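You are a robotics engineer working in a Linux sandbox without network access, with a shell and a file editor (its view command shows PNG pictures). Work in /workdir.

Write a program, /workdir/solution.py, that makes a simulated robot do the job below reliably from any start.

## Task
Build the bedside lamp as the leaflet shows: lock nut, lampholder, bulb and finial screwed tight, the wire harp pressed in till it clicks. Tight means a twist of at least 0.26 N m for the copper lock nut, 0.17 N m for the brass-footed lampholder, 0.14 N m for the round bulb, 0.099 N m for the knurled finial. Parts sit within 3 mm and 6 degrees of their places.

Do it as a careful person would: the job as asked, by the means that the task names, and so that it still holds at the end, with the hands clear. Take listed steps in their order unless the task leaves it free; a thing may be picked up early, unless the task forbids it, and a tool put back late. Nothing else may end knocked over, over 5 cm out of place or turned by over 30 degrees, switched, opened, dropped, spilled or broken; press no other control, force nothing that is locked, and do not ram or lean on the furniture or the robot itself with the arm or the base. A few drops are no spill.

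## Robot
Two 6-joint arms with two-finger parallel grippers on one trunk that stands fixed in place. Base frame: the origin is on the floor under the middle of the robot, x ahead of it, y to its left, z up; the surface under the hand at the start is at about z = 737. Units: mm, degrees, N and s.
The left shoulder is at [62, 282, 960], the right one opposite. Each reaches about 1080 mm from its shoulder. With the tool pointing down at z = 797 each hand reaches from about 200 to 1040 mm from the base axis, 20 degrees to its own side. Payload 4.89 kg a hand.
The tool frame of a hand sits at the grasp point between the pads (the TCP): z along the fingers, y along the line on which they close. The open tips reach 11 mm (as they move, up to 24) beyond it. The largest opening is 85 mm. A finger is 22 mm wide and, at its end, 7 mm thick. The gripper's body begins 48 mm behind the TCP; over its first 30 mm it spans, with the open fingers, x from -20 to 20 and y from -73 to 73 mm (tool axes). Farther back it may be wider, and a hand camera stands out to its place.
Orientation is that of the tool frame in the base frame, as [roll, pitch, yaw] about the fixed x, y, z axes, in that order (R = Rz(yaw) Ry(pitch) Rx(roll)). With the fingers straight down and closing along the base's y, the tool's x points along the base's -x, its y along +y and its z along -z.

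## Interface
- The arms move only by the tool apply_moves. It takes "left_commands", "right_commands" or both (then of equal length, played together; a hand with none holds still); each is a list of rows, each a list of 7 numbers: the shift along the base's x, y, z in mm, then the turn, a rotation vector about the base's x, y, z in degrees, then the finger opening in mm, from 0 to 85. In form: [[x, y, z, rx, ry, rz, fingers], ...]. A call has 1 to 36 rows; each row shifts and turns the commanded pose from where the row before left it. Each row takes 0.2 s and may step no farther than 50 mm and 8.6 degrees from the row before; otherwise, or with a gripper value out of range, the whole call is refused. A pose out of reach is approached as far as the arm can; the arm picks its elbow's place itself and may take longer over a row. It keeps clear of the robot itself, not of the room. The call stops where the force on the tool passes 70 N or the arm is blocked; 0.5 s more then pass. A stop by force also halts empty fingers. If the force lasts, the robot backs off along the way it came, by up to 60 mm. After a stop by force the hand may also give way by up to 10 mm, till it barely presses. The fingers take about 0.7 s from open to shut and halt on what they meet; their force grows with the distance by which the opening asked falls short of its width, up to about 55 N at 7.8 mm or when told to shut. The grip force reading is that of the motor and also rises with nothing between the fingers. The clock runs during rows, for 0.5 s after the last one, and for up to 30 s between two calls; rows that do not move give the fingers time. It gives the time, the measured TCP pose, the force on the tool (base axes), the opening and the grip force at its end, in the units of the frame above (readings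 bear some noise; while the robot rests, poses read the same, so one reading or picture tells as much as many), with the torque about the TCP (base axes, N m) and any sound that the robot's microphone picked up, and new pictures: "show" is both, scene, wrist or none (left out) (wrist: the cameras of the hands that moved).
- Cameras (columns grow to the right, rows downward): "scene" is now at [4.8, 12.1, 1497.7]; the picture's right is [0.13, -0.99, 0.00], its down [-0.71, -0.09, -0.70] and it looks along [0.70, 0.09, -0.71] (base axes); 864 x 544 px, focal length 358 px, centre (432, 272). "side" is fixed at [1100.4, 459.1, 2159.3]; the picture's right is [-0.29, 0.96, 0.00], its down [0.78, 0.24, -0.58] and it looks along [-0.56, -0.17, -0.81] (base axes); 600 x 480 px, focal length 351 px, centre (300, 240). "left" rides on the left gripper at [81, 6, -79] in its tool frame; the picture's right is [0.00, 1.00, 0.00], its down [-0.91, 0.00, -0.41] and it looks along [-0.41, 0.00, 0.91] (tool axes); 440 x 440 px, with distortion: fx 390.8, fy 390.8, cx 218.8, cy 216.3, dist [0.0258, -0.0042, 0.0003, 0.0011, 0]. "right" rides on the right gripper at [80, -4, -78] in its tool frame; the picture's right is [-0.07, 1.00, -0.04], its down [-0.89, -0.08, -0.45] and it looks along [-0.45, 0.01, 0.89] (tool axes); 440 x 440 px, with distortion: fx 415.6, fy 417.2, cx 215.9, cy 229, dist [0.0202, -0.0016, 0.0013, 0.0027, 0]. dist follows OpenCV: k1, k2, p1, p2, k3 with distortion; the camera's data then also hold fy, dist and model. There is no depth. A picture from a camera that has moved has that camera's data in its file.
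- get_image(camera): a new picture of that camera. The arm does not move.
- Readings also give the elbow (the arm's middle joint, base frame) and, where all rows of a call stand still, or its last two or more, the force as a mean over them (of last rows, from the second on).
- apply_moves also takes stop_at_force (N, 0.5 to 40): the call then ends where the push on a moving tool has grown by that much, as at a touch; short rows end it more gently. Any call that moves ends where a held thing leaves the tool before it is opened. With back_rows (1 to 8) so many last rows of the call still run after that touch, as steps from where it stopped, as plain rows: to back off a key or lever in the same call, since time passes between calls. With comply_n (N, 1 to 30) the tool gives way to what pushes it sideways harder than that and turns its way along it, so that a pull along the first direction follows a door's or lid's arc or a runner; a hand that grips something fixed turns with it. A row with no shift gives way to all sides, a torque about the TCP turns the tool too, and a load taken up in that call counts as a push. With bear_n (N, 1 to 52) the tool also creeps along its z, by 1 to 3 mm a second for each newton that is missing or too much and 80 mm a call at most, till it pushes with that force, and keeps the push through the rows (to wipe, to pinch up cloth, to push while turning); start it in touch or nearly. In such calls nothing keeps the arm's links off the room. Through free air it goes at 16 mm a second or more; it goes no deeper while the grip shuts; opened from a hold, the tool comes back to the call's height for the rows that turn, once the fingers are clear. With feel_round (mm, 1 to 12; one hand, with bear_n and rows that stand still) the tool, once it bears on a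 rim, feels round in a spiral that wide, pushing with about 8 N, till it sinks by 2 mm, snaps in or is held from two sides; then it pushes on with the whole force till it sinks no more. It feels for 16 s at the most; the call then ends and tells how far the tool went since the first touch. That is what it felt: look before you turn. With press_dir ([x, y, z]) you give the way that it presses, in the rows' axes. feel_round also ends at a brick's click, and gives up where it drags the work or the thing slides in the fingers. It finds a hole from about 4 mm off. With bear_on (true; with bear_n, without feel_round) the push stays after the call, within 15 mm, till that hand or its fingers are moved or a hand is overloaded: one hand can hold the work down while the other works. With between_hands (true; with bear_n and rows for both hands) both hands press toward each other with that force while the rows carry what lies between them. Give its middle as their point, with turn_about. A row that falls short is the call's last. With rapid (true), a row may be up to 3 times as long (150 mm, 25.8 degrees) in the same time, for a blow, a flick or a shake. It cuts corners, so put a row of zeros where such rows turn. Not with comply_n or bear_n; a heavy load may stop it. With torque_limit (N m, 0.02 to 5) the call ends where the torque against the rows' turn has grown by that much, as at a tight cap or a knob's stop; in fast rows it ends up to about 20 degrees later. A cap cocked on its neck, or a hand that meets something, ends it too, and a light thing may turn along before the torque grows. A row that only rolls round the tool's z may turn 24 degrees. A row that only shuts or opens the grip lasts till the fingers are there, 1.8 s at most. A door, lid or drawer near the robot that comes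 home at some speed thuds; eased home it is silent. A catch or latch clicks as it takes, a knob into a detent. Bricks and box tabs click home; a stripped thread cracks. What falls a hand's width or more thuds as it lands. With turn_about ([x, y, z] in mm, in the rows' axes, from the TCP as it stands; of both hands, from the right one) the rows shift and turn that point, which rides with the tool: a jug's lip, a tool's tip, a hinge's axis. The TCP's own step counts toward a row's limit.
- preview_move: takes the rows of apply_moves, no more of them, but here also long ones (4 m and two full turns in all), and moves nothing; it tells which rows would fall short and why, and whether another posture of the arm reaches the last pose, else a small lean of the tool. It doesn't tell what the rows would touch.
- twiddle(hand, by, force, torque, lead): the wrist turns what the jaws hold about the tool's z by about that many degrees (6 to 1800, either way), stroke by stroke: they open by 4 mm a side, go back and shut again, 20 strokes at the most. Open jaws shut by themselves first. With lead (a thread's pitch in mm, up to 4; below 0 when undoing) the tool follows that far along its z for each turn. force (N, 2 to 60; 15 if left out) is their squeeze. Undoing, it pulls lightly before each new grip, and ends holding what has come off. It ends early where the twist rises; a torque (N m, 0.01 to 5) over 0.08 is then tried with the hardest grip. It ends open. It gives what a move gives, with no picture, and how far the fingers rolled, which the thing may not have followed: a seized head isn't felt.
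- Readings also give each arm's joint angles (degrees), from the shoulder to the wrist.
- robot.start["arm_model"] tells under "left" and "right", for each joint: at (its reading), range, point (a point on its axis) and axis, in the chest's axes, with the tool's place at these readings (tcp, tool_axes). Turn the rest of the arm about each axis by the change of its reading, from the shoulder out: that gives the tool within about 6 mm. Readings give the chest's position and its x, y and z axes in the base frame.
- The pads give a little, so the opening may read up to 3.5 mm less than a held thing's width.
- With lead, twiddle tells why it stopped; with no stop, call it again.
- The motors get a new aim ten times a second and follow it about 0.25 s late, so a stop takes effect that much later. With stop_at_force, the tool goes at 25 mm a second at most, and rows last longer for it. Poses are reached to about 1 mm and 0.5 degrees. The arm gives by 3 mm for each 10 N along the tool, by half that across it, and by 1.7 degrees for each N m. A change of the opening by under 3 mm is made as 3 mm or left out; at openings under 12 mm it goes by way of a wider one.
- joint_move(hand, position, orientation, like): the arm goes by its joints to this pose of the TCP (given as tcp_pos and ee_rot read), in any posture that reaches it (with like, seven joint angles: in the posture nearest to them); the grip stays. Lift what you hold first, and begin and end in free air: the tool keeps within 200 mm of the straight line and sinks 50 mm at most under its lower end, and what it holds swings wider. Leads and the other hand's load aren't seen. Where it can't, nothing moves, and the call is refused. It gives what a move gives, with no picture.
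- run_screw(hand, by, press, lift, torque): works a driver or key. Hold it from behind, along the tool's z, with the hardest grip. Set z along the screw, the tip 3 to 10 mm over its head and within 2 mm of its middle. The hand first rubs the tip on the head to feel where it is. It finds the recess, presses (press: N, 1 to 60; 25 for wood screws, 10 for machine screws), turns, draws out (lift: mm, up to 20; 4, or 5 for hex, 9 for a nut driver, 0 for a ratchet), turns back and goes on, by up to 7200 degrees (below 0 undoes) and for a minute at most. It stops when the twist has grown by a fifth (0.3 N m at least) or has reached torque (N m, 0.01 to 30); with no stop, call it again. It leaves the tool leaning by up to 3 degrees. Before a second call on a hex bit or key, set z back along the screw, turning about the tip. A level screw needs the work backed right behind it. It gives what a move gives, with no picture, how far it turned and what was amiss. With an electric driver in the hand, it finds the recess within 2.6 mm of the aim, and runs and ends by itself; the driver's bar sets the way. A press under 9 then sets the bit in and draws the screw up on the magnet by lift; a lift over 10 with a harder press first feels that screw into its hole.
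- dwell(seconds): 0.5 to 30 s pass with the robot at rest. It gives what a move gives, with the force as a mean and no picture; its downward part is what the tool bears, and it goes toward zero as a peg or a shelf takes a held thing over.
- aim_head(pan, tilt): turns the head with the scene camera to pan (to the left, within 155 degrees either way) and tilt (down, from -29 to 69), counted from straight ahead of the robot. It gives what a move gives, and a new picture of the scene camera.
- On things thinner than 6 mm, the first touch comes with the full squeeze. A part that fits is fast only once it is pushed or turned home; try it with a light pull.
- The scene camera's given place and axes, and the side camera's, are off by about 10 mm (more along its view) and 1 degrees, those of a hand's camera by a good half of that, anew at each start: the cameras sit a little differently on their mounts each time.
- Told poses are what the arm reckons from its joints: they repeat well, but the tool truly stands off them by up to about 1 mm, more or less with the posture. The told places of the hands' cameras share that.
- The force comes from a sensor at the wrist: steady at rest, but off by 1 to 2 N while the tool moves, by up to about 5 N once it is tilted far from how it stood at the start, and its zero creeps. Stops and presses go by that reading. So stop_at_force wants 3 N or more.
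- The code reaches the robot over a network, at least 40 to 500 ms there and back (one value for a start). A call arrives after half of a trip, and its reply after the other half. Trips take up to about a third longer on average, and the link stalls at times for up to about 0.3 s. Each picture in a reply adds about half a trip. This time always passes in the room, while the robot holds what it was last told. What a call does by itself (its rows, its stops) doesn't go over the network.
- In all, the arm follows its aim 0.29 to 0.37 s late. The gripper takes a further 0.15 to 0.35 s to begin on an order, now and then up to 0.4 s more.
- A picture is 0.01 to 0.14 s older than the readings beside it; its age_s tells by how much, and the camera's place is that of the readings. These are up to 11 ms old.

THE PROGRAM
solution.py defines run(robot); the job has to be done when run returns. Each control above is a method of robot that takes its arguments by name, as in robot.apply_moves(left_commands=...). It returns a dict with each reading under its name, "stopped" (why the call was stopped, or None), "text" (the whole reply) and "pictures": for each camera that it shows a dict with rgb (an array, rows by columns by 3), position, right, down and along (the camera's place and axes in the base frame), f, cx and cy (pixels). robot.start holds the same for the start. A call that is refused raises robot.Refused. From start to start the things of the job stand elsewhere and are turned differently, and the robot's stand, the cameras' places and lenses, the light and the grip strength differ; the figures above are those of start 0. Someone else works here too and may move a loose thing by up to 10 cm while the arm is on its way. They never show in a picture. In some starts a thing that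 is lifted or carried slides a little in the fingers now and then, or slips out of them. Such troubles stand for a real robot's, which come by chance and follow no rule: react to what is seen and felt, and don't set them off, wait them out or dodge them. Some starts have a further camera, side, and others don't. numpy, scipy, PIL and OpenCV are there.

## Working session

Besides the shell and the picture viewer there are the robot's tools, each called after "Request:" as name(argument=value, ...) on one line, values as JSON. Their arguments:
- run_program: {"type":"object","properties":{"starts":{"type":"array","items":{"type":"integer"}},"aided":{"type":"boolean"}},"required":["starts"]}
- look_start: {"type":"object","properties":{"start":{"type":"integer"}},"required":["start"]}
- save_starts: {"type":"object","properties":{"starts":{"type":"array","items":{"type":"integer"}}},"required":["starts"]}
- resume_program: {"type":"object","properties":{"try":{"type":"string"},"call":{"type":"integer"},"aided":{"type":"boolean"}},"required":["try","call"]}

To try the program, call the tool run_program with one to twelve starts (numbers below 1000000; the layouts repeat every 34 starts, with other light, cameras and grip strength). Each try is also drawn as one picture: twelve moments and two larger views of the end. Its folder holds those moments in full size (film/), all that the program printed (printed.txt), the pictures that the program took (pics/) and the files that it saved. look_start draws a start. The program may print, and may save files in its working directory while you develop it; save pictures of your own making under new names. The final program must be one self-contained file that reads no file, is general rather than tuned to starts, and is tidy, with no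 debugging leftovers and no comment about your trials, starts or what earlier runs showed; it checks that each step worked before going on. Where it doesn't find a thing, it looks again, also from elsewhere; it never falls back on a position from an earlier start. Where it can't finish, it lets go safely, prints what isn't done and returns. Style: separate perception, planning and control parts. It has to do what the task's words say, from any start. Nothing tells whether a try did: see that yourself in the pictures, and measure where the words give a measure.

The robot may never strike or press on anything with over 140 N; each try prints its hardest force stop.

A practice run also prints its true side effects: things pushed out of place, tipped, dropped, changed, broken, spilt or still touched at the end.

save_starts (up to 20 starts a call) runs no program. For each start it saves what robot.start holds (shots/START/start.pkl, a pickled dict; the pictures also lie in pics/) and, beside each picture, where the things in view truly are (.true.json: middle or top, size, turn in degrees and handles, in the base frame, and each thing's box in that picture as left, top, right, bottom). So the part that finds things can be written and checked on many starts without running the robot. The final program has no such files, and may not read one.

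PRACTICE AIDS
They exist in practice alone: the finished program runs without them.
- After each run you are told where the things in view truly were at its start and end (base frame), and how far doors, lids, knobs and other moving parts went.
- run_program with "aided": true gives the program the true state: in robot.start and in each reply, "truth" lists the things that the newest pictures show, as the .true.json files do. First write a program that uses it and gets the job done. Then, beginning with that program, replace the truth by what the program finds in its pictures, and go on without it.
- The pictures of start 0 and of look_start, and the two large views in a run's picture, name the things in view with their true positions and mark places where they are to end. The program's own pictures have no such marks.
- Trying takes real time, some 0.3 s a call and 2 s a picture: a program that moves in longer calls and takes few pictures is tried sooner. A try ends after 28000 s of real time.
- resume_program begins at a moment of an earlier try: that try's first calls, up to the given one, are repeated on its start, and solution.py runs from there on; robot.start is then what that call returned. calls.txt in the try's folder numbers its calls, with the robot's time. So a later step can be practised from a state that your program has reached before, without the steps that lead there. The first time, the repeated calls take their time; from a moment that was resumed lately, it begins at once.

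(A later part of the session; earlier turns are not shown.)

View /workdir/dev/v.png

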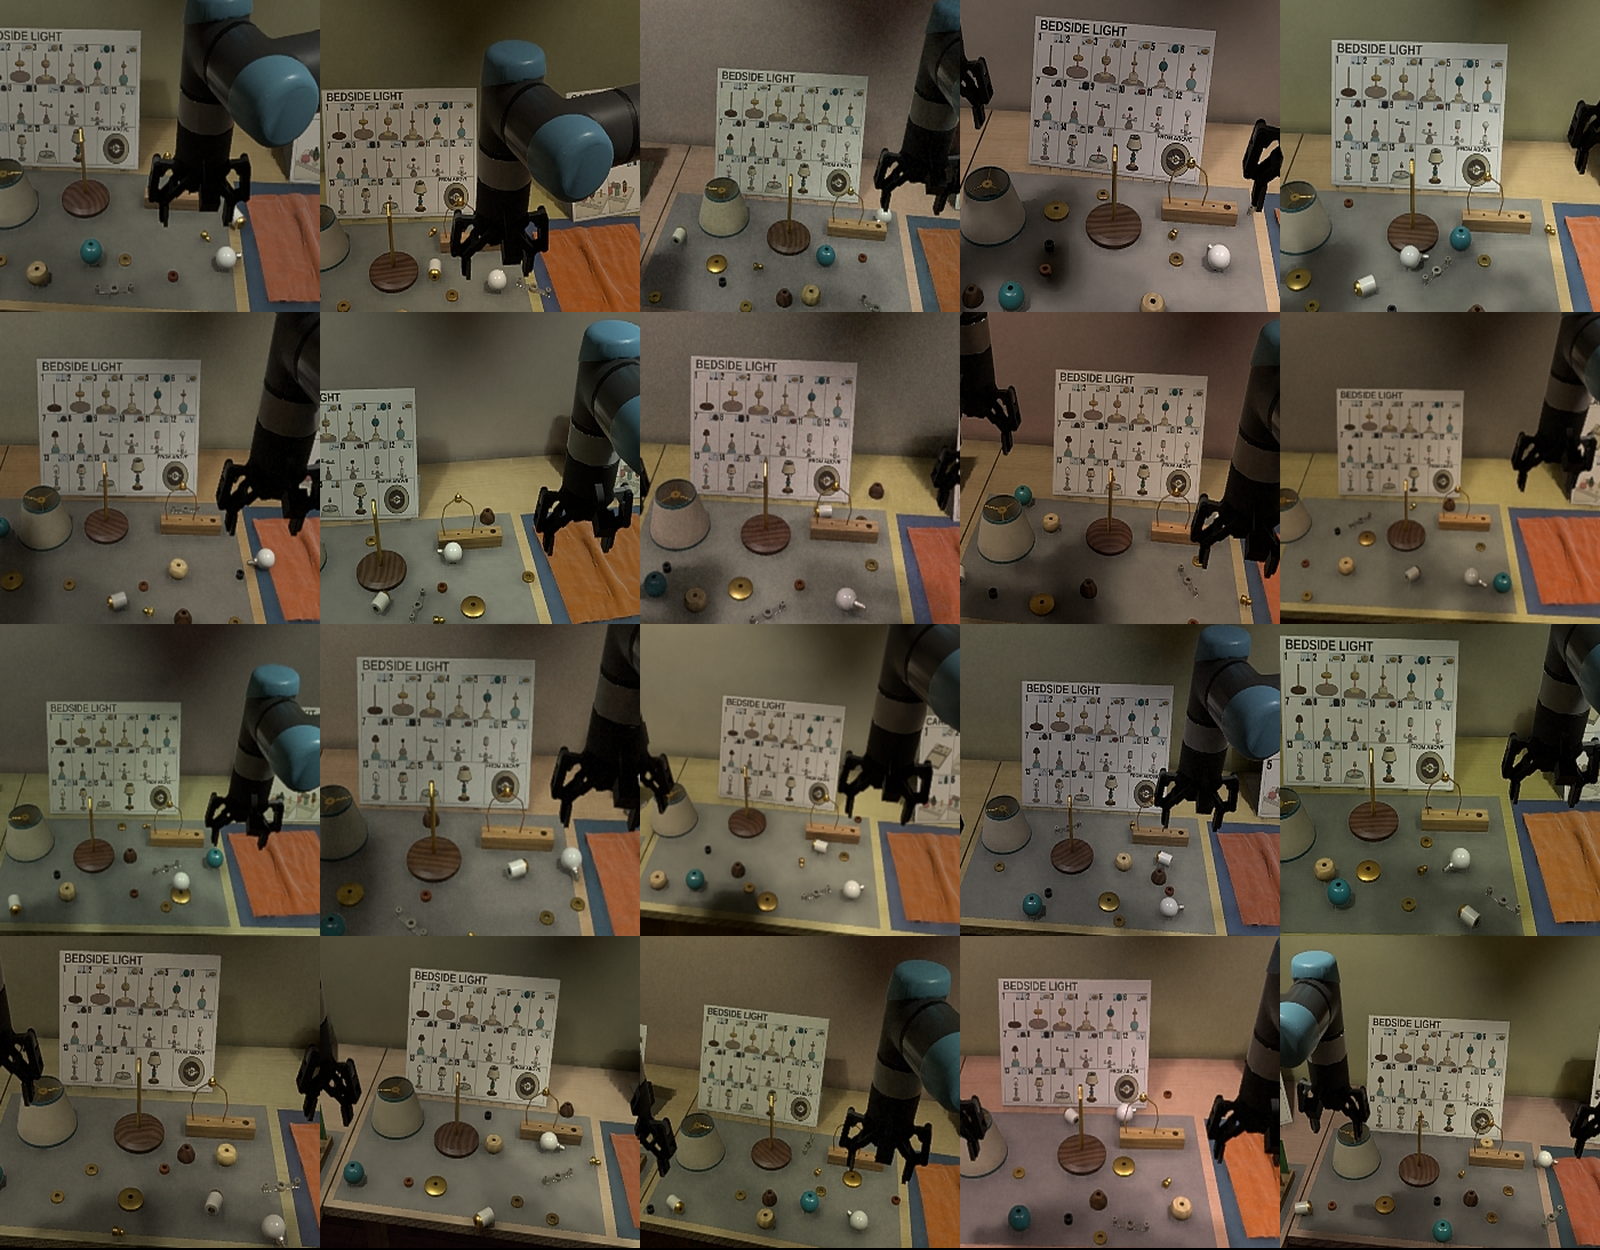

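```bash
cd /workdir; cat > dev/base0.py <<'E'
import numpy as np, cv2, time, pickle, json
from scipy.spatial.transform import Rotation as Rot

def rot(axis, deg):
    axis=np.asarray(axis,float)
    return Rot.from_rotvec(axis/np.linalg.norm(axis)*np.radians(deg)).as_matrix()
X,Y,Z=np.eye(3)
DOWN=np.diag([-1.,1,-1])
def tool(yaw,tilt=0):
    return rot(Z,yaw)@rot(Y,-tilt)@DOWN
class B:
    def __init__(s,robot):
        s.r=robot; s.last=robot.start
        s.cmd={h:s.pose(h) for h in('left','right')}
        s.grip={h:min(85,s.last[h+'_grip_width']) for h in('left','right')}
        s.log=[]
    def pose(s,h):
        return np.array(s.last[h+'_tcp_pos']),Rot.from_euler('xyz',s.last[h+'_ee_rot'],degrees=True).as_matrix()
    def rows(s,h,p,R,g,step=40,turn=8):
        p0,R0=s.cmd[h]
        d=np.asarray(p)-p0; w=Rot.from_matrix(R@R0.T).as_rotvec(degrees=True)
        n=int(max(1,np.ceil(np.linalg.norm(d)/step),np.ceil(np.linalg.norm(w)/turn)))
        return [[*map(float,d/n),*map(float,w/n),float(g)]]*n
    def go(s,h,p=None,R=None,g=None,step=40,turn=8,still=0,**kw):
        p=s.cmd[h][0] if p is None else np.array(p,float); R=s.cmd[h][1] if R is None else R
        g=s.grip[h] if g is None else g
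        rows=s.rows(h,p,R,g,step,turn)+[[0,0,0,0,0,0,float(g)]]*still
        for i in range(0,len(rows),36):
            s.last=s.r.apply_moves(**{h+'_commands':rows[i:i+36]},**kw)
            if s.last['stopped']: break
        s.cmd[h]=(p,R); s.grip[h]=g
        if s.last['stopped']:
            print('STOPPED',s.last['stopped']); s.cmd[h]=s.pose(h)
        s.say(h,p)
        return s.last
    def say(s,h,p=None):
        L=s.last
        print('t',L['clock'],h,'want',None if p is None else np.round(p,1),'at',L[h+'_tcp_pos'],L[h+'_ee_rot'],'F',L[h+'_contact_force'],'T',L[h+'_wrist_torque'],'w',L[h+'_grip_width'],L[h+'_gripper_force'])
    def pic(s,c,tag=''):
        r=s.r.get_image(camera=c)
        s.log.append(dict(tag=tag,cam=c,pic=r['pictures'][c],state={k:v for k,v in s.last.items() if k not in('pictures','text')},truth=r.get('truth')))
        pickle.dump(s.log,open('log.pkl','wb'))
        return r
    def look(s,h,target,dist,yaw,elev):
        """camera at dist from the target, looking down by elev"""
        R=tool(yaw,90-elev-25)
        d=rot(Z,yaw)@np.array([np.cos(np.radians(elev+6)),0,-np.sin(np.radians(elev+6))])
        p=np.array(target)-dist*d-R@np.array([80,0,-79])
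        s.go(h,p,R)
E
cat dev/base0.py > solution.py; cat >> solution.py <<'E'
def run(robot):
    b=B(robot); t0=time.time()
    T={t['name']:np.array(t['centre']) for t in robot.start['truth'] if 'centre' in t}
    print([a for a in dir(robot) if not a.startswith('_')])
    b.go('left',[550,450,1080])
    b.go('right',[700,0,1080])
    for y,z in [(20,950),(130,990),(-90,990)]:
        b.look('right',[1130,y,z],430 if y==20 else 260,0,22); r=b.pic('right','leaf')
    print(r['text'],r.keys()); print(b.last['text'])
    for y,z in [(-70,850),(120,850)]:
        b.look('right',[1100,y,z],290,0,38); r=b.pic('right','leaf')
    b.go('right',[650,-150,1050],tool(0))
    for n in ['brass foot cup','brass-footed lampholder','harp saddle','knurled finial','round bulb','walnut cone','maple barrel']:
        b.look('right',T[n],200,0,65); b.pic('right',n)
    b.go('right',[600,-150,1050],tool(0))
    b.pic('scene')
    print(time.time()-t0)
E
```

```text
(no output)
```

Request:
run_program(starts=[0], aided=true)

```text
start 0: the program ran to its end; ended at 30 s after 29 calls; force stops 0; side effects: none; picture: runs/004_start0/film.png
truly, at the start (base frame, mm): round lamp foot middle [778.0, 100.0, 835.0], turned 86.0 degrees; brass foot cup middle [619.0, -221.0, 743.0], turned 57.0 degrees; maple barrel middle [641.0, 57.0, 752.0], turned -99.0 degrees; brass ring middle [747.0, -101.0, 741.0], turned 122.0 degrees; glazed ball middle [655.0, 266.0, 760.0], turned -64.0 degrees; brass ring middle [660.0, 127.0, 741.0], turned 11.0 degrees; walnut cone middle [665.0, -36.0, 751.0], turned -102.0 degrees; black neck sleeve middle [649.0, 356.0, 744.0], turned -26.0 degrees; harp saddle middle [776.0, -280.0, 746.0], turned -11.0 degrees; linen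 shade middle [811.0, 295.0, 787.0], turned 29.0 degrees; copper lock nut middle [905.0, 64.0, 742.0], turned 171.0 degrees; brass-footed lampholder middle [694.0, -239.0, 753.0], turned 137.0 degrees; round bulb middle [796.0, -139.0, 755.0], turned -131.0 degrees; wire harp middle [872.0, -143.0, 811.0], turned -95.0 degrees; knurled finial middle [810.0, -216.0, 745.0], turned 173.0 degrees; lantern pane middle [666.0, 487.0, 801.0], turned -95.0 degrees
truly, at the end (base frame, mm): round lamp foot middle [778.0, 100.0, 835.0], turned 86.0 degrees; brass foot cup middle [619.0, -221.0, 743.0], turned 57.0 degrees; maple barrel middle [641.0, 57.0, 752.0], turned -99.0 degrees; brass ring middle [747.0, -101.0, 741.0], turned 122.0 degrees; glazed ball middle [655.0, 266.0, 760.0], turned -64.0 degrees; brass ring middle [660.0, 127.0, 741.0], turned 11.0 degrees; walnut cone middle [665.0, -36.0, 751.0], turned -102.0 degrees; black neck sleeve middle [649.0, 356.0, 744.0], turned -26.0 degrees; harp saddle middle [776.0, -280.0, 746.0], turned -11.0 degrees; linen shade middle [811.0, 295.0, 787.0], turned 29.0 degrees; copper lock nut middle [905.0, 64.0, 742.0], turned 171.0 degrees; brass-footed lampholder middle [694.0, -239.0, 753.0], turned 137.0 degrees; round bulb middle [796.0, -139.0, 755.0], turned -131.0 degrees; wire harp middle [872.0, -143.0, 811.0], turned -95.0 degrees; knurled finial middle [810.0, -216.0, 745.0], turned 173.0 degrees; lantern pane middle [666.0, 487.0, 801.0], turned -95.0 degrees
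, -179.9] F [-1.7, 1.9, 1.0] T [-0.23, -0.09, -0.17] w 85.2 0.0
taken dict_keys(['stopped', 'text', 'taken', 'truth', 'pictures'])
clock: 9.1
left_tcp_pos: [550.0, 449.5, 1080.1]
left_ee_rot: [180.0, 0.0, -179.9]
left_contact_force: [-0.4, -0.8, -0.4]
left_wrist_torque: [0.12, -0.05, -0.02]
left_grip_width: 85.2
left_gripper_force: 0.1
left_joint angles: [-19.3, -2.0, 0.0, 101.2, 99.2, 90.0, -19.3]
left_elbow: [47.9, 408.0, 1385.1]
right_tcp_pos: [926.0, -154.0, 1131.2]
right_ee_rot: [179.9, 43.2, -179.9]
right_contact_force: [-1.7, 1.9, 1.0]
right_wrist_torque: [-0.23, -0.09, -0.17]
right_grip_width: 85.2
right_gripper_force: 0.0
right_joint angles: [10.5, 40.2, 0.0, 56.4, 139.3, 97.0, 7.6]
right_elbow: [328.0, -363.3, 1285.3]
right joints allow a turn about the tool's z of: [160.0, -180.0]
chest position: [0.1, -0.1, 960.1]
chest axes: [[1.0, -0.0001, 0.0], [0.0001, 1.0, 0.0001], [0.0, -0.0001, 1.0]]
head pan, tilt: [7.6, 45.4]
t 10.6 right want [ 998.5  -70.  1017.4] at [912.3, -133.4, 1039.4] [179.9, 27.2, 180.0] F [-0.9, 2.2, 0.2] T [-0.28, -0.11, -0.13] w 85.2 0.0
t 12.4 right want [ 998.5  120.  1017.4] at [909.3, 55.8, 1038.7] [180.0, 27.3, 180.0] F [-1.2, 1.4, 1.2] T [-0.18, -0.07, -0.09] w 85.2 0.1
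t 15.7 right want [ 650. -150. 1050.] at [563.9, -213.2, 1071.9] [179.8, 0.2, -179.8] F [0.0, 1.6, 0.0] T [-0.24, 0.01, 0.01] w 85.2 0.0
t 17.6 right want [ 633.9 -221.   853.1] at [547.7, -284.7, 875.1] [179.7, 0.1, -179.8] F [0.7, 1.4, 0.0] T [-0.2, 0.11, 0.01] w 85.2 0.1
t 18.8 right want [ 708.9 -239.   863.1] at [623.3, -302.3, 885.3] [179.8, 0.0, -179.7] F [-0.2, 0.9, -0.3] T [-0.13, -0.04, 0.01] w 85.2 0.1
t 20.2 right want [ 790.9 -280.   856.1] at [705.0, -343.6, 878.2] [179.8, 0.0, -179.8] F [-0.2, 2.0, -0.4] T [-0.3, -0.03, 0.02] w 85.2 0.0
t 22.2 right want [ 824.9 -216.   855.1] at [738.5, -280.6, 877.3] [179.8, 0.1, -179.8] F [0.0, 0.9, -0.5] T [-0.14, 0.0, 0.01] w 85.2 0.1
t 23.6 right want [ 810.9 -139.   865.1] at [724.4, -203.3, 887.3] [179.9, 0.1, -179.8] F [-0.5, 1.6, -0.9] T [-0.24, -0.09, 0.01] w 85.2 0.0
t 26.2 right want [679.9 -36.  861.1] at [593.5, -99.6, 883.1] [179.8, 0.1, -179.8] F [0.0, 1.0, 0.1] T [-0.16, 0.01, 0.01] w 85.2 0.0
t 27.6 right want [655.9  57.  862.1] at [569.0, -6.1, 884.5] [-180.0, 0.2, -179.8] F [-0.1, 0.9, -0.3] T [-0.13, -0.03, -0.01] w 85.2 0.1
t 30.0 right want [ 600. -150. 1050.] at [513.5, -213.5, 1072.3] [179.7, 0.2, -179.8] F [-0.3, 1.2, -0.4] T [-0.18, -0.03, 0.01] w 85.2 0.1
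22.249813556671143
```

```bash
cd /workdir; ls runs/004_start0 runs/004_start0/pics; head -8 runs/004_start0/printed.txt; cut -c1-250 runs/004_start0/calls.txt | head -14; cat > dev/mont.py <<'E'
import sys,glob
from PIL import Image,ImageDraw
def mont(files,cols=4,w=440,out='dev/v.png',rot=False,crop=None):
    ims=[]
    for f in files:
        im=Image.open(f).convert('RGB') if isinstance(f,str) else Image.fromarray(f)
        if crop: im=im.crop(crop)
        if rot: im=im.rotate(180)
        im=im.resize((w,int(im.height*w/im.width)),Image.LANCZOS)
        if isinstance(f,str): ImageDraw.Draw(im).text((3,3),f.split('/')[-1],fill=(0,255,0))
        ims.append(im)
    h=max(i.height for i in ims)
    W=Image.new('RGB',(w*min(cols,len(ims)),h*((len(ims)+cols-1)//cols)))
    for i,im in enumerate(ims): W.paste(im,(i%cols*w,i//cols*h))
    W.save(out)
if __name__=='__main__':
    mont(sys.argv[3:],int(sys.argv[1]),abs(int(sys.argv[2])),rot=int(sys.argv[2])<0)
E
python3 dev/mont.py 4 -440 runs/004_start0/pics/*right.png
```

```text
runs/004_start0:
calls.txt
film
film.png
log.pkl
pics
printed.txt
solution.py

runs/004_start0/pics:
000_left.json
000_left.png
000_right.json
000_right.png
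000_scene.json
000_scene.png
000_side.json
000_side.png
005_right.json
005_right.png
007_right.json
007_right.png
009_right.json
009_right.png
011_right.json
011_right.png
014_right.json
014_right.png
018_right.json
018_right.png
020_right.json
020_right.png
022_right.json
022_right.png
025_right.json
025_right.png
027_right.json
027_right.png
029_right.json
029_right.png
032_right.json
032_right.png
034_scene.json
034_scene.png
['Refused', 'start']
t 1.7 left want [ 550.  450. 1080.] at [549.3, 450.2, 1080.2] [-179.9, 0.1, 180.0] F [-0.8, -0.6, 0.0] T [0.08, -0.12, 0.0] w 85.2 0.0
t 3.6 right want [ 700.    0. 1080.] at [699.6, 0.5, 1080.1] [-179.9, 0.0, 180.0] F [-0.6, 0.0, -0.4] T [-0.01, -0.1, 0.01] w 85.2 0.1
t 5.6 right want [ 862.7   20.  1148.7] at [862.6, 19.7, 1148.9] [-179.9, 42.9, 180.0] F [-1.7, 1.9, 0.8] T [-0.22, -0.11, -0.2] w 85.2 0.1
t 7.1 right want [1012.8  130.  1108.8] at [926.2, 66.5, 1130.5] [-179.9, 42.9, -179.9] F [-2.2, 1.7, 1.0] T [-0.21, -0.14, -0.15] w 85.2 0.0
t 9.1 right want [1012.8  -90.  1108.8] at [926.0, -154.0, 1131.2] [179.9, 43.2, -179.9] F [-1.7, 1.9, 1.0] T [-0.23, -0.09, -0.17] w 85.2 0.0
taken dict_keys(['stopped', 'text', 'taken', 'truth', 'pictures'])
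clock: 9.1
1 1.7 s apply_moves
2 3.6 s apply_moves
3 5.6 s apply_moves
4 5.7 s get_image
5 7.1 s apply_moves
6 7.1 s get_image
7 9.1 s apply_moves
8 9.2 s get_image
9 10.6 s apply_moves
10 10.6 s get_image
11 12.4 s apply_moves
12 12.4 s get_image
13 15.7 s apply_moves
14 17.6 s apply_moves
```

View /workdir/dev/v.png

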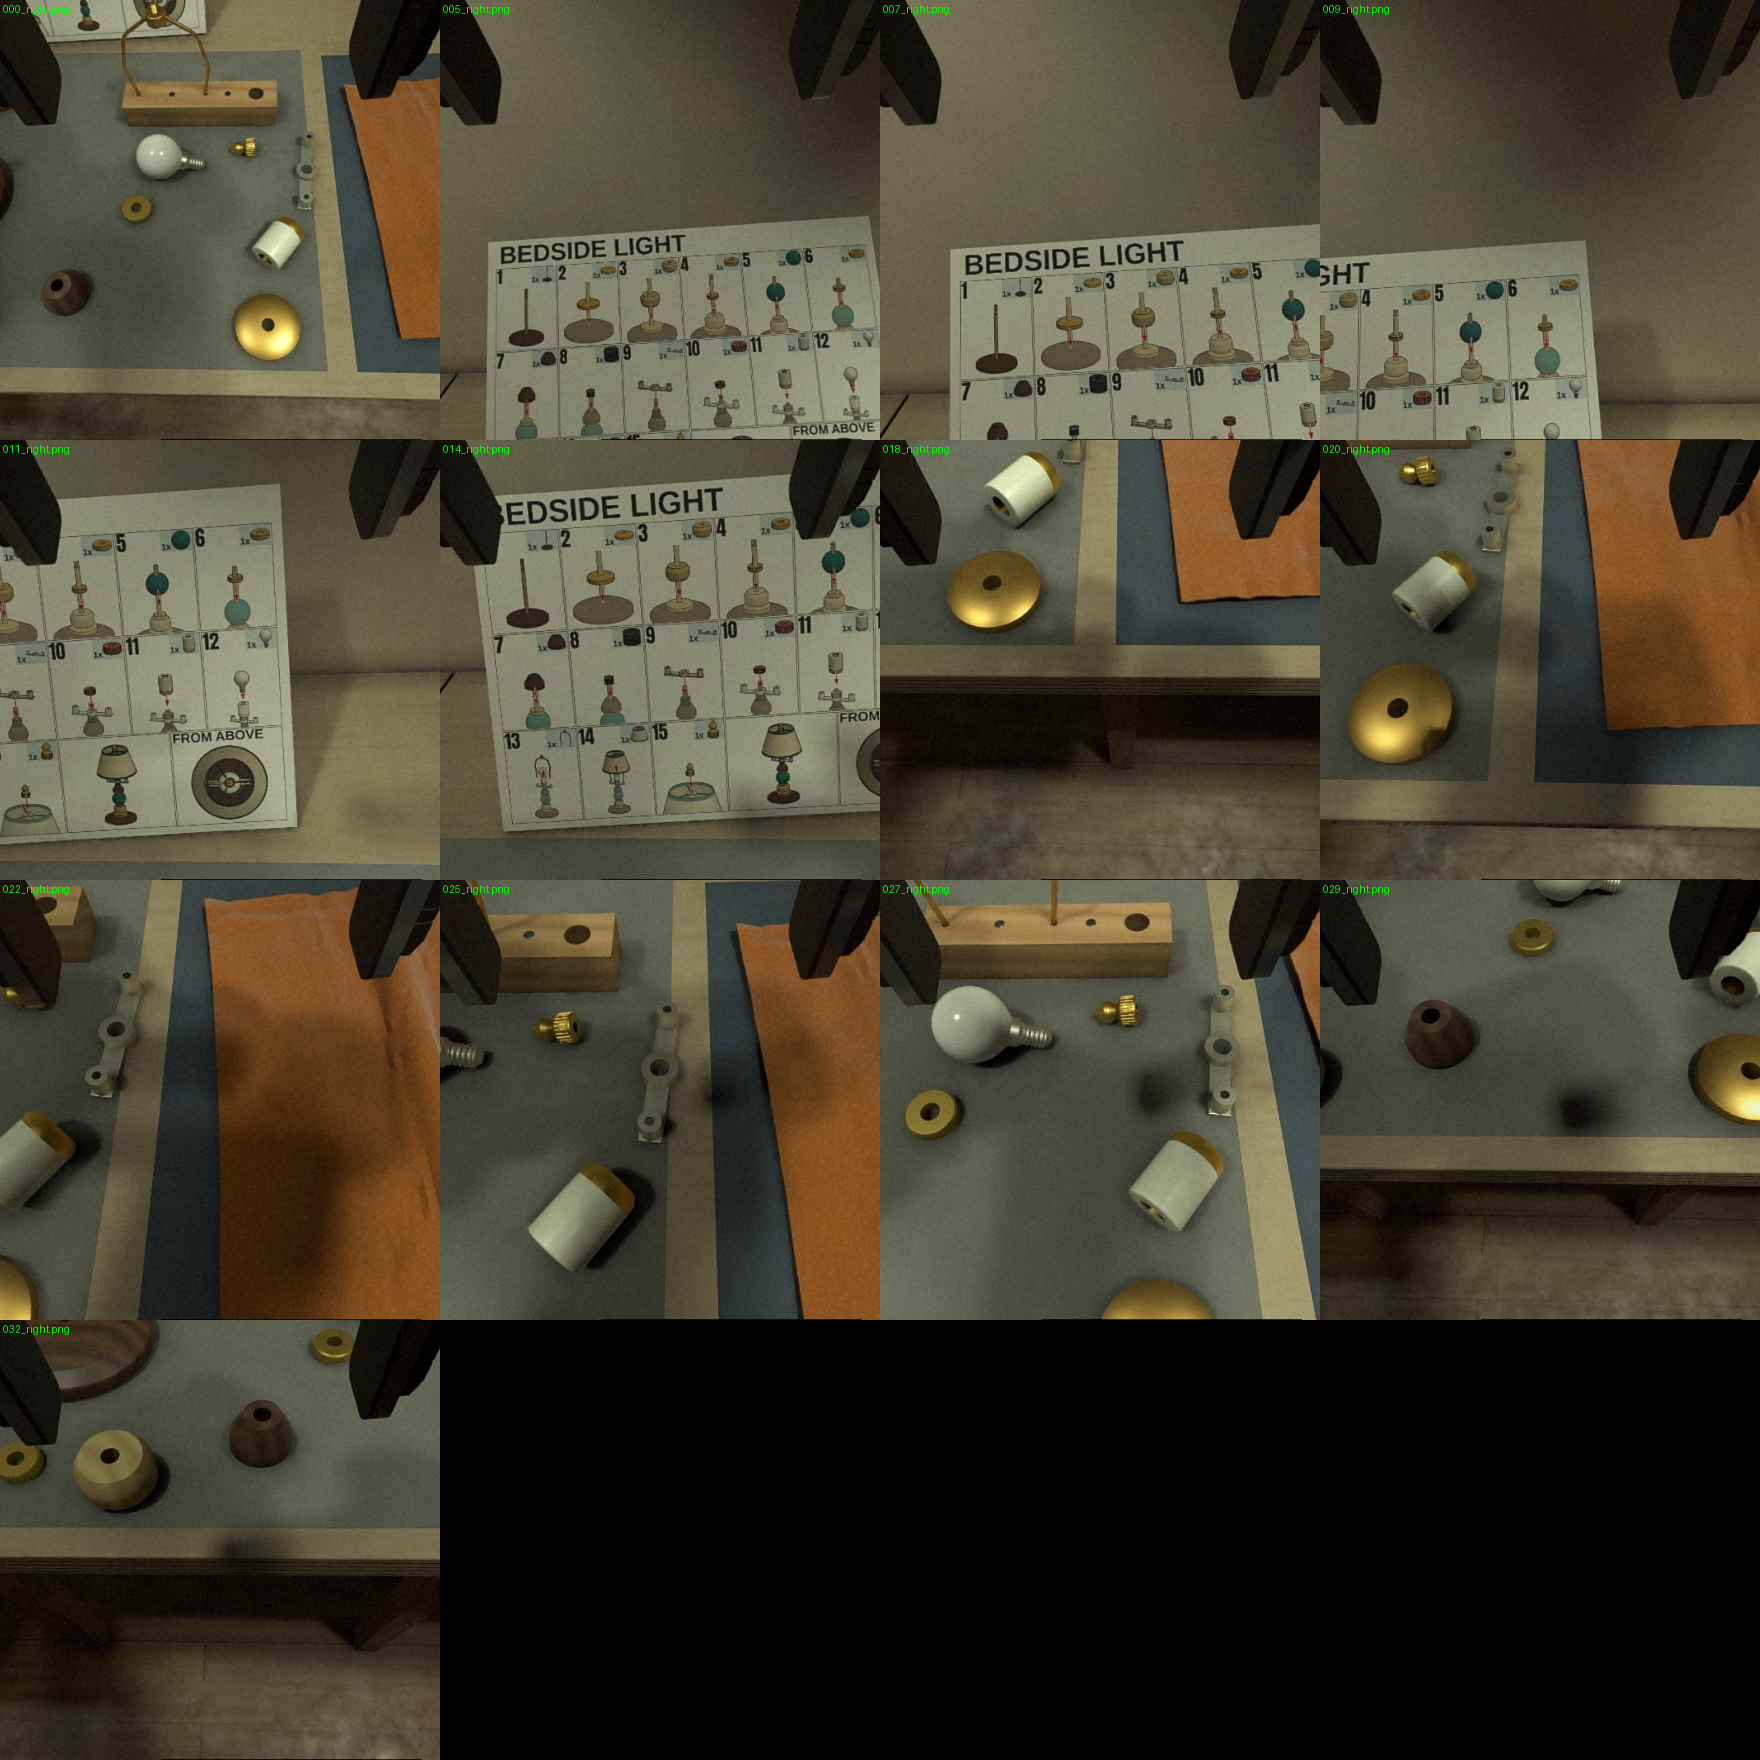

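```bash
cd /workdir; cat >> dev/base0.py <<'E'

MIR={'left':np.eye(3),'right':np.diag([1.,-1,1])}
BASE=np.array([60.,420,960])
LIM=np.array([[-170,170],[-95,112],[2,164],[-66,273],[-170,170],[-175,175]])
def fk(h,q):
    a=np.radians(-q[0]); er=np.array([np.cos(a),np.sin(a),0]); et=np.cross(Z,er)
    d=lambda t:np.sin(np.radians(t))*er+np.cos(np.radians(t))*Z
    phi=q[1]+q[2]-q[3]+90; u=d(phi); n=d(phi+90)
    W=BASE+425*d(q[1])+392*d(q[1]+q[2])+100*u-134*et
    z=np.sin(np.radians(q[4]))*n-np.cos(np.radians(q[4]))*et
    x=rot(-z,q[5])@-u; R=np.c_[x,np.cross(z,x),z]; M=MIR[h]
    return M@(W+242*z),M@R@M
def ik(h,p,R):
    M=MIR[h]; p=M@p; R=M@R@M; z=R[:,2]; W=p-242*z-BASE
    a=np.arctan2(W[1],W[0])+np.arcsin(134/np.hypot(*W[:2])); er=np.array([np.cos(a),np.sin(a),0]); et=np.cross(Z,er)
    q5=np.arccos(-z@et); n=z-(z@et)*et; n/=np.linalg.norm(n); u=np.cross(n,et); phi=np.arctan2(u@er,u[2])
    P=W-100*u; r,hh=P@er,P[2]; c=(r*r+hh*hh-425**2-392**2)/(2*425*392)
    if c>0.99: return None
    q2=np.arccos(c); q1=np.arctan2(r,hh)-np.arctan2(392*np.sin(q2),425+392*c)
    q6=np.arctan2(np.cross(-u,R[:,0])@-z,-u@R[:,0])
    return np.degrees([-a,q1,q2,q1+q2+np.pi/2-phi,q5,q6])
def jgo(s,h,p,R,g=None):
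    g=s.grip[h] if g is None else g
    p=np.array(p,float); q1=ik(h,p,R)
    if q1 is None or (q1<LIM[:,0]).any() or (q1>LIM[:,1]).any(): print('UNREACHABLE',h,p,q1); return False
    p0,R0=s.cmd[h]; q0=ik(h,p0,R0)
    n=int(max(np.abs(q1-q0).max()/7,np.linalg.norm(p-p0)/40))+1
    while True:
        P=[fk(h,q0+(q1-q0)*i/n) for i in range(n+1)]
        rows=np.array([[*(b[0]-a[0]),*Rot.from_matrix(b[1]@a[1].T).as_rotvec(degrees=True),g] for a,b in zip(P,P[1:])])
        if np.linalg.norm(rows[:,:3],axis=1).max()<48 and np.linalg.norm(rows[:,3:6],axis=1).max()<8.5: break
        n+=1
    for i in range(0,n,36):
        s.last=s.r.apply_moves(**{h+'_commands':rows[i:i+36].tolist()})
        if s.last['stopped']: print('STOPPED',s.last['stopped']); s.cmd[h]=s.pose(h); return False
    s.cmd[h]=(p,R); s.grip[h]=g
    if np.linalg.norm(s.pose(h)[0]-p)>4: print('SHORT',s.last['text'][:300]); s.cmd[h]=s.pose(h)
    s.say(h,p); s.dq=np.round(np.delete(s.last[h+'_joint angles'],2)-q1,1)
    return True
B.jgo=jgo
def look(s,h,target,dist,yaw,elev,flip=False,tag=''):
    """flip: camera above the fingers"""
    d=rot(Z,yaw)@np.array([np.cos(np.radians(elev)),0,-np.sin(np.radians(elev))])
    R=tool(yaw,90-elev+25)@rot(Z,180) if flip else tool(yaw,90-elev-25)
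    if s.jgo(h,np.array(target)-dist*d-R@np.array([80,0,-79]),R):
        s.go(h,still=1); s.pic(h,tag)
B.look=look
def truth(r):
    T={}
    for t in r['truth']:
        if 'centre' in t: T[t['name']+('2' if t['name'] in T else '')]=t
    return T
E
cat dev/base0.py > solution.py; cat >> solution.py <<'E'
def run(robot):
    b=B(robot); t0=time.time()
    T={n:np.array(t['centre']) for n,t in truth(robot.start).items()}
    b.jgo('right',[560,-300,1080],tool(0))
    b.jgo('left',[650,150,1050],tool(0)); print(b.dq)
    b.look('right',[630,150,1130],330,80,20,tag='grip'); print(b.dq)
    b.go('left',g=0,still=4); b.pic('right','grip')
    b.jgo('left',[650,150,1050],tool(-90)); b.pic('right','grip'); b.pic('left','closed')
    for g in (20,45,85): b.go('left',g=g,still=4); b.pic('right','grip')
    b.jgo('left',[650,150,1050],tool(90)); b.pic('right','grip'); b.pic('scene')
    b.jgo('left',[650,150,930],tool(0)); b.pic('right','grip')
    b.jgo('left',[550,480,1100],tool(0))
    b.jgo('right',[650,-150,1050],tool(0))
    for tg,d,yaw,el in [((680,-230,745),210,0,65),((680,-230,745),210,80,60),((680,-230,745),210,-80,80),((660,-230,745),180,0,30),
        ((790,-240,745),200,0,65),((790,-240,745),170,80,30),((800,-190,745),170,0,30),((780,-150,745),280,0,85),((872,-150,810),230,0,25),((872,-150,810),260,50,50),((872,-150,850),220,-10,75),
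        ((660,0,745),300,70,70),((650,10,750),170,0,28),((650,90,750),170,0,30),((778,100,830),330,20,25),((778,100,920),150,20,20),((778,100,920),170,20,60),((778,100,750),380,90,60)]:
        b.look('right',tg,d,yaw,el)
    b.jgo('right',[550,-350,1100],tool(0))
    for tg,d,yaw,el in [((811,295,830),220,0,65),((811,295,830),220,-70,85),((811,295,790),300,0,25),((650,310,750),170,0,30),((650,310,750),200,-70,65),((860,90,750),400,0,65)]:
        b.look('left',tg,d,yaw,el)
    print(time.time()-t0)
E
```

```text
(no output)
```

Request:
run_program(starts=[0], aided=true)

```text
start 0: the program ran to its end; ended at 132 s after 93 calls; force stops 0; side effects: none; picture: runs/005_start0/film.png
truly, at the start (base frame, mm): round lamp foot middle [778.0, 100.0, 835.0], turned 86.0 degrees; brass foot cup middle [619.0, -221.0, 743.0], turned 57.0 degrees; maple barrel middle [641.0, 57.0, 752.0], turned -99.0 degrees; brass ring middle [747.0, -101.0, 741.0], turned 122.0 degrees; glazed ball middle [655.0, 266.0, 760.0], turned -64.0 degrees; brass ring middle [660.0, 127.0, 741.0], turned 11.0 degrees; walnut cone middle [665.0, -36.0, 751.0], turned -102.0 degrees; black neck sleeve middle [649.0, 356.0, 744.0], turned -26.0 degrees; harp saddle middle [776.0, -280.0, 746.0], turned -11.0 degrees; linen shade middle [811.0, 295.0, 787.0], turned 29.0 degrees; copper lock nut middle [905.0, 64.0, 742.0], turned 171.0 degrees; brass-footed lampholder middle [694.0, -239.0, 753.0], turned 137.0 degrees; round bulb middle [796.0, -139.0, 755.0], turned -131.0 degrees; wire harp middle [872.0, -143.0, 811.0], turned -95.0 degrees; knurled finial middle [810.0, -216.0, 745.0], turned 173.0 degrees; lantern pane middle [666.0, 487.0, 801.0], turned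 -95.0 degrees
truly, at the end (base frame, mm): round lamp foot middle [778.0, 100.0, 835.0], turned 86.0 degrees; brass foot cup middle [619.0, -221.0, 743.0], turned 57.0 degrees; maple barrel middle [641.0, 57.0, 752.0], turned -99.0 degrees; brass ring middle [747.0, -101.0, 741.0], turned 122.0 degrees; glazed ball middle [655.0, 266.0, 760.0], turned -64.0 degrees; brass ring middle [660.0, 127.0, 741.0], turned 11.0 degrees; walnut cone middle [665.0, -36.0, 751.0], turned -102.0 degrees; black neck sleeve middle [649.0, 356.0, 744.0], turned -26.0 degrees; harp saddle middle [776.0, -280.0, 746.0], turned -11.0 degrees; linen shade middle [811.0, 295.0, 787.0], turned 29.0 degrees; copper lock nut middle [905.0, 64.0, 742.0], turned 171.0 degrees; brass-footed lampholder middle [708.0, -160.0, 753.0], turned 69.0 degrees; round bulb middle [796.0, -139.0, 755.0], turned -131.0 degrees; wire harp middle [872.0, -143.0, 811.0], turned -95.0 degrees; knurled finial middle [810.0, -216.0, 745.0], turned 173.0 degrees; leaflet middle [1089.0, 8.0, 861.0], turned -91.0 degrees
t 97.3 right want [751.2  90.2 972. ] at [751.2, 89.3, 972.3] [-179.7, 45.0, -159.9] F [-2.2, 2.7, -0.2] T [-0.31, -0.25, -0.34] w 85.2 0.1
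t 100.5 right want [779.5 100.5 995.5] at [779.8, 100.2, 995.8] [179.9, 4.9, -160.2] F [0.6, 1.8, -1.0] T [-0.26, 0.09, -0.01] w 85.2 0.1
t 101.6 right want [779.5 100.5 995.5] at [779.6, 100.0, 995.5] [179.9, 4.8, -160.2] F [0.5, 1.8, -0.7] T [-0.25, 0.07, -0.02] w 85.2 0.0
t 104.8 right want [ 778.    -3.4 1007.4] at [778.2, -3.9, 1007.6] [179.9, 5.0, -90.1] F [0.1, 2.0, 0.2] T [-0.28, 0.03, 0.0] w 85.2 0.1
t 105.8 right want [ 778.    -3.4 1007.4] at [778.2, -4.0, 1007.5] [179.8, 4.9, -90.2] F [0.2, 1.7, 0.0] T [-0.23, 0.04, 0.02] w 85.2 0.0
t 108.8 right want [ 550. -350. 1100.] at [549.6, -351.2, 1099.7] [-180.0, -0.1, 179.9] F [0.4, 1.2, -0.7] T [-0.17, 0.07, 0.02] w 85.2 0.1
t 111.3 left want [798.  295.  950.4] at [798.4, 294.3, 950.7] [179.8, -0.3, 180.0] F [-0.2, -0.5, 0.3] T [0.05, -0.02, 0.02] w 84.9 0.0
t 112.4 left want [798.  295.  950.4] at [798.6, 294.9, 950.7] [179.9, -0.2, 180.0] F [-0.6, -0.3, 0.2] T [0.05, -0.07, 0.0] w 84.9 0.1
t 115.0 left want [820.9 267.8 947.6] at [820.9, 267.9, 947.5] [-179.7, -19.8, 109.6] F [0.1, 0.0, 0.7] T [-0.04, 0.01, 0.0] w 84.9 0.0
t 116.1 left want [820.9 267.8 947.6] at [821.0, 267.9, 947.4] [-179.7, -19.8, 109.8] F [-0.2, -0.5, 0.3] T [0.07, -0.03, -0.03] w 84.9 0.0
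t 119.8 left want [651.2 295.  907.7] at [650.7, 295.2, 907.7] [-180.0, 40.1, 179.8] F [-0.1, -1.7, -1.3] T [0.15, -0.1, 0.16] w 84.9 0.1
t 120.9 left want [651.2 295.  907.7] at [651.1, 295.1, 907.8] [180.0, 39.9, 179.7] F [0.1, -1.6, -1.3] T [0.13, -0.11, 0.14] w 84.9 0.0
t 122.3 left want [613.6 310.  816.2] at [613.2, 310.2, 816.1] [-179.8, 35.1, 179.9] F [0.6, -1.1, -0.4] T [0.09, 0.06, 0.11] w 84.9 0.1
t 123.4 left want [613.6 310.  816.2] at [613.2, 310.2, 816.3] [-179.9, 35.0, 179.9] F [0.8, -1.1, -0.4] T [0.1, 0.06, 0.11] w 84.9 0.1
t 126.4 left want [648.5 314.3 852.3] at [648.1, 313.8, 852.1] [-179.9, 0.2, 110.0] F [0.4, -1.0, 0.6] T [0.15, 0.07, -0.02] w 84.9 0.0
t 127.5 left want [648.5 314.3 852.3] at [648.3, 313.9, 851.9] [-179.9, 0.2, 110.1] F [0.3, -0.3, 0.4] T [0.06, 0.06, -0.02] w 84.9 0.0
t 130.9 left want [ 771.    90.  1033.5] at [770.9, 90.0, 1033.3] [-179.9, 0.0, 179.7] F [-0.2, -1.1, 0.1] T [0.17, -0.03, -0.01] w 84.9 0.0
t 132.0 left want [ 771.    90.  1033.5] at [770.8, 90.0, 1033.4] [-179.9, 0.0, 179.7] F [-0.2, -1.0, 0.6] T [0.14, -0.02, -0.01] w 84.9 0.1
77.67563009262085
```

```bash
cd /workdir; grep -v '^t ' runs/005_start0/printed.txt; cat > dev/lg.py <<'E'
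import pickle,sys,numpy as np,cv2
sys.path.insert(0,'dev')
from mont import mont
def show(run,idx,cols=4,w=400):
    L=pickle.load(open(f'{run}/log.pkl','rb'))
    ims=[]
    for i in (idx if idx else range(len(L))):
        im=L[i]['pic']['rgb']
        im=np.ascontiguousarray(im[::-1,::-1] if L[i]['cam'] in('left','right') else im[0:440,212:652])
        cv2.putText(im,f"{i} {L[i]['tag']}",(150,430),0,0.6,(0,255,0),1); ims.append(im)
    mont(ims,cols,w)
if __name__=='__main__':
    show(sys.argv[1],list(eval(sys.argv[4])) if len(sys.argv)>4 else None,int(sys.argv[2]),int(sys.argv[3]))
E
python3 dev/lg.py runs/005_start0 4 400 'range(0,12)'; cp dev/v.png dev/v1.png; python3 dev/lg.py runs/005_start0 5 360 'range(12,32)'
```

```text
[ 0.   0.1 -0.1 -0.   0.1  0.1]
[ 0.1 -0.   0.1  0.2  0.2  0.2]
UNREACHABLE right [ 880.00276868 -151.41110404  970.81201508] None
77.67563009262085
```

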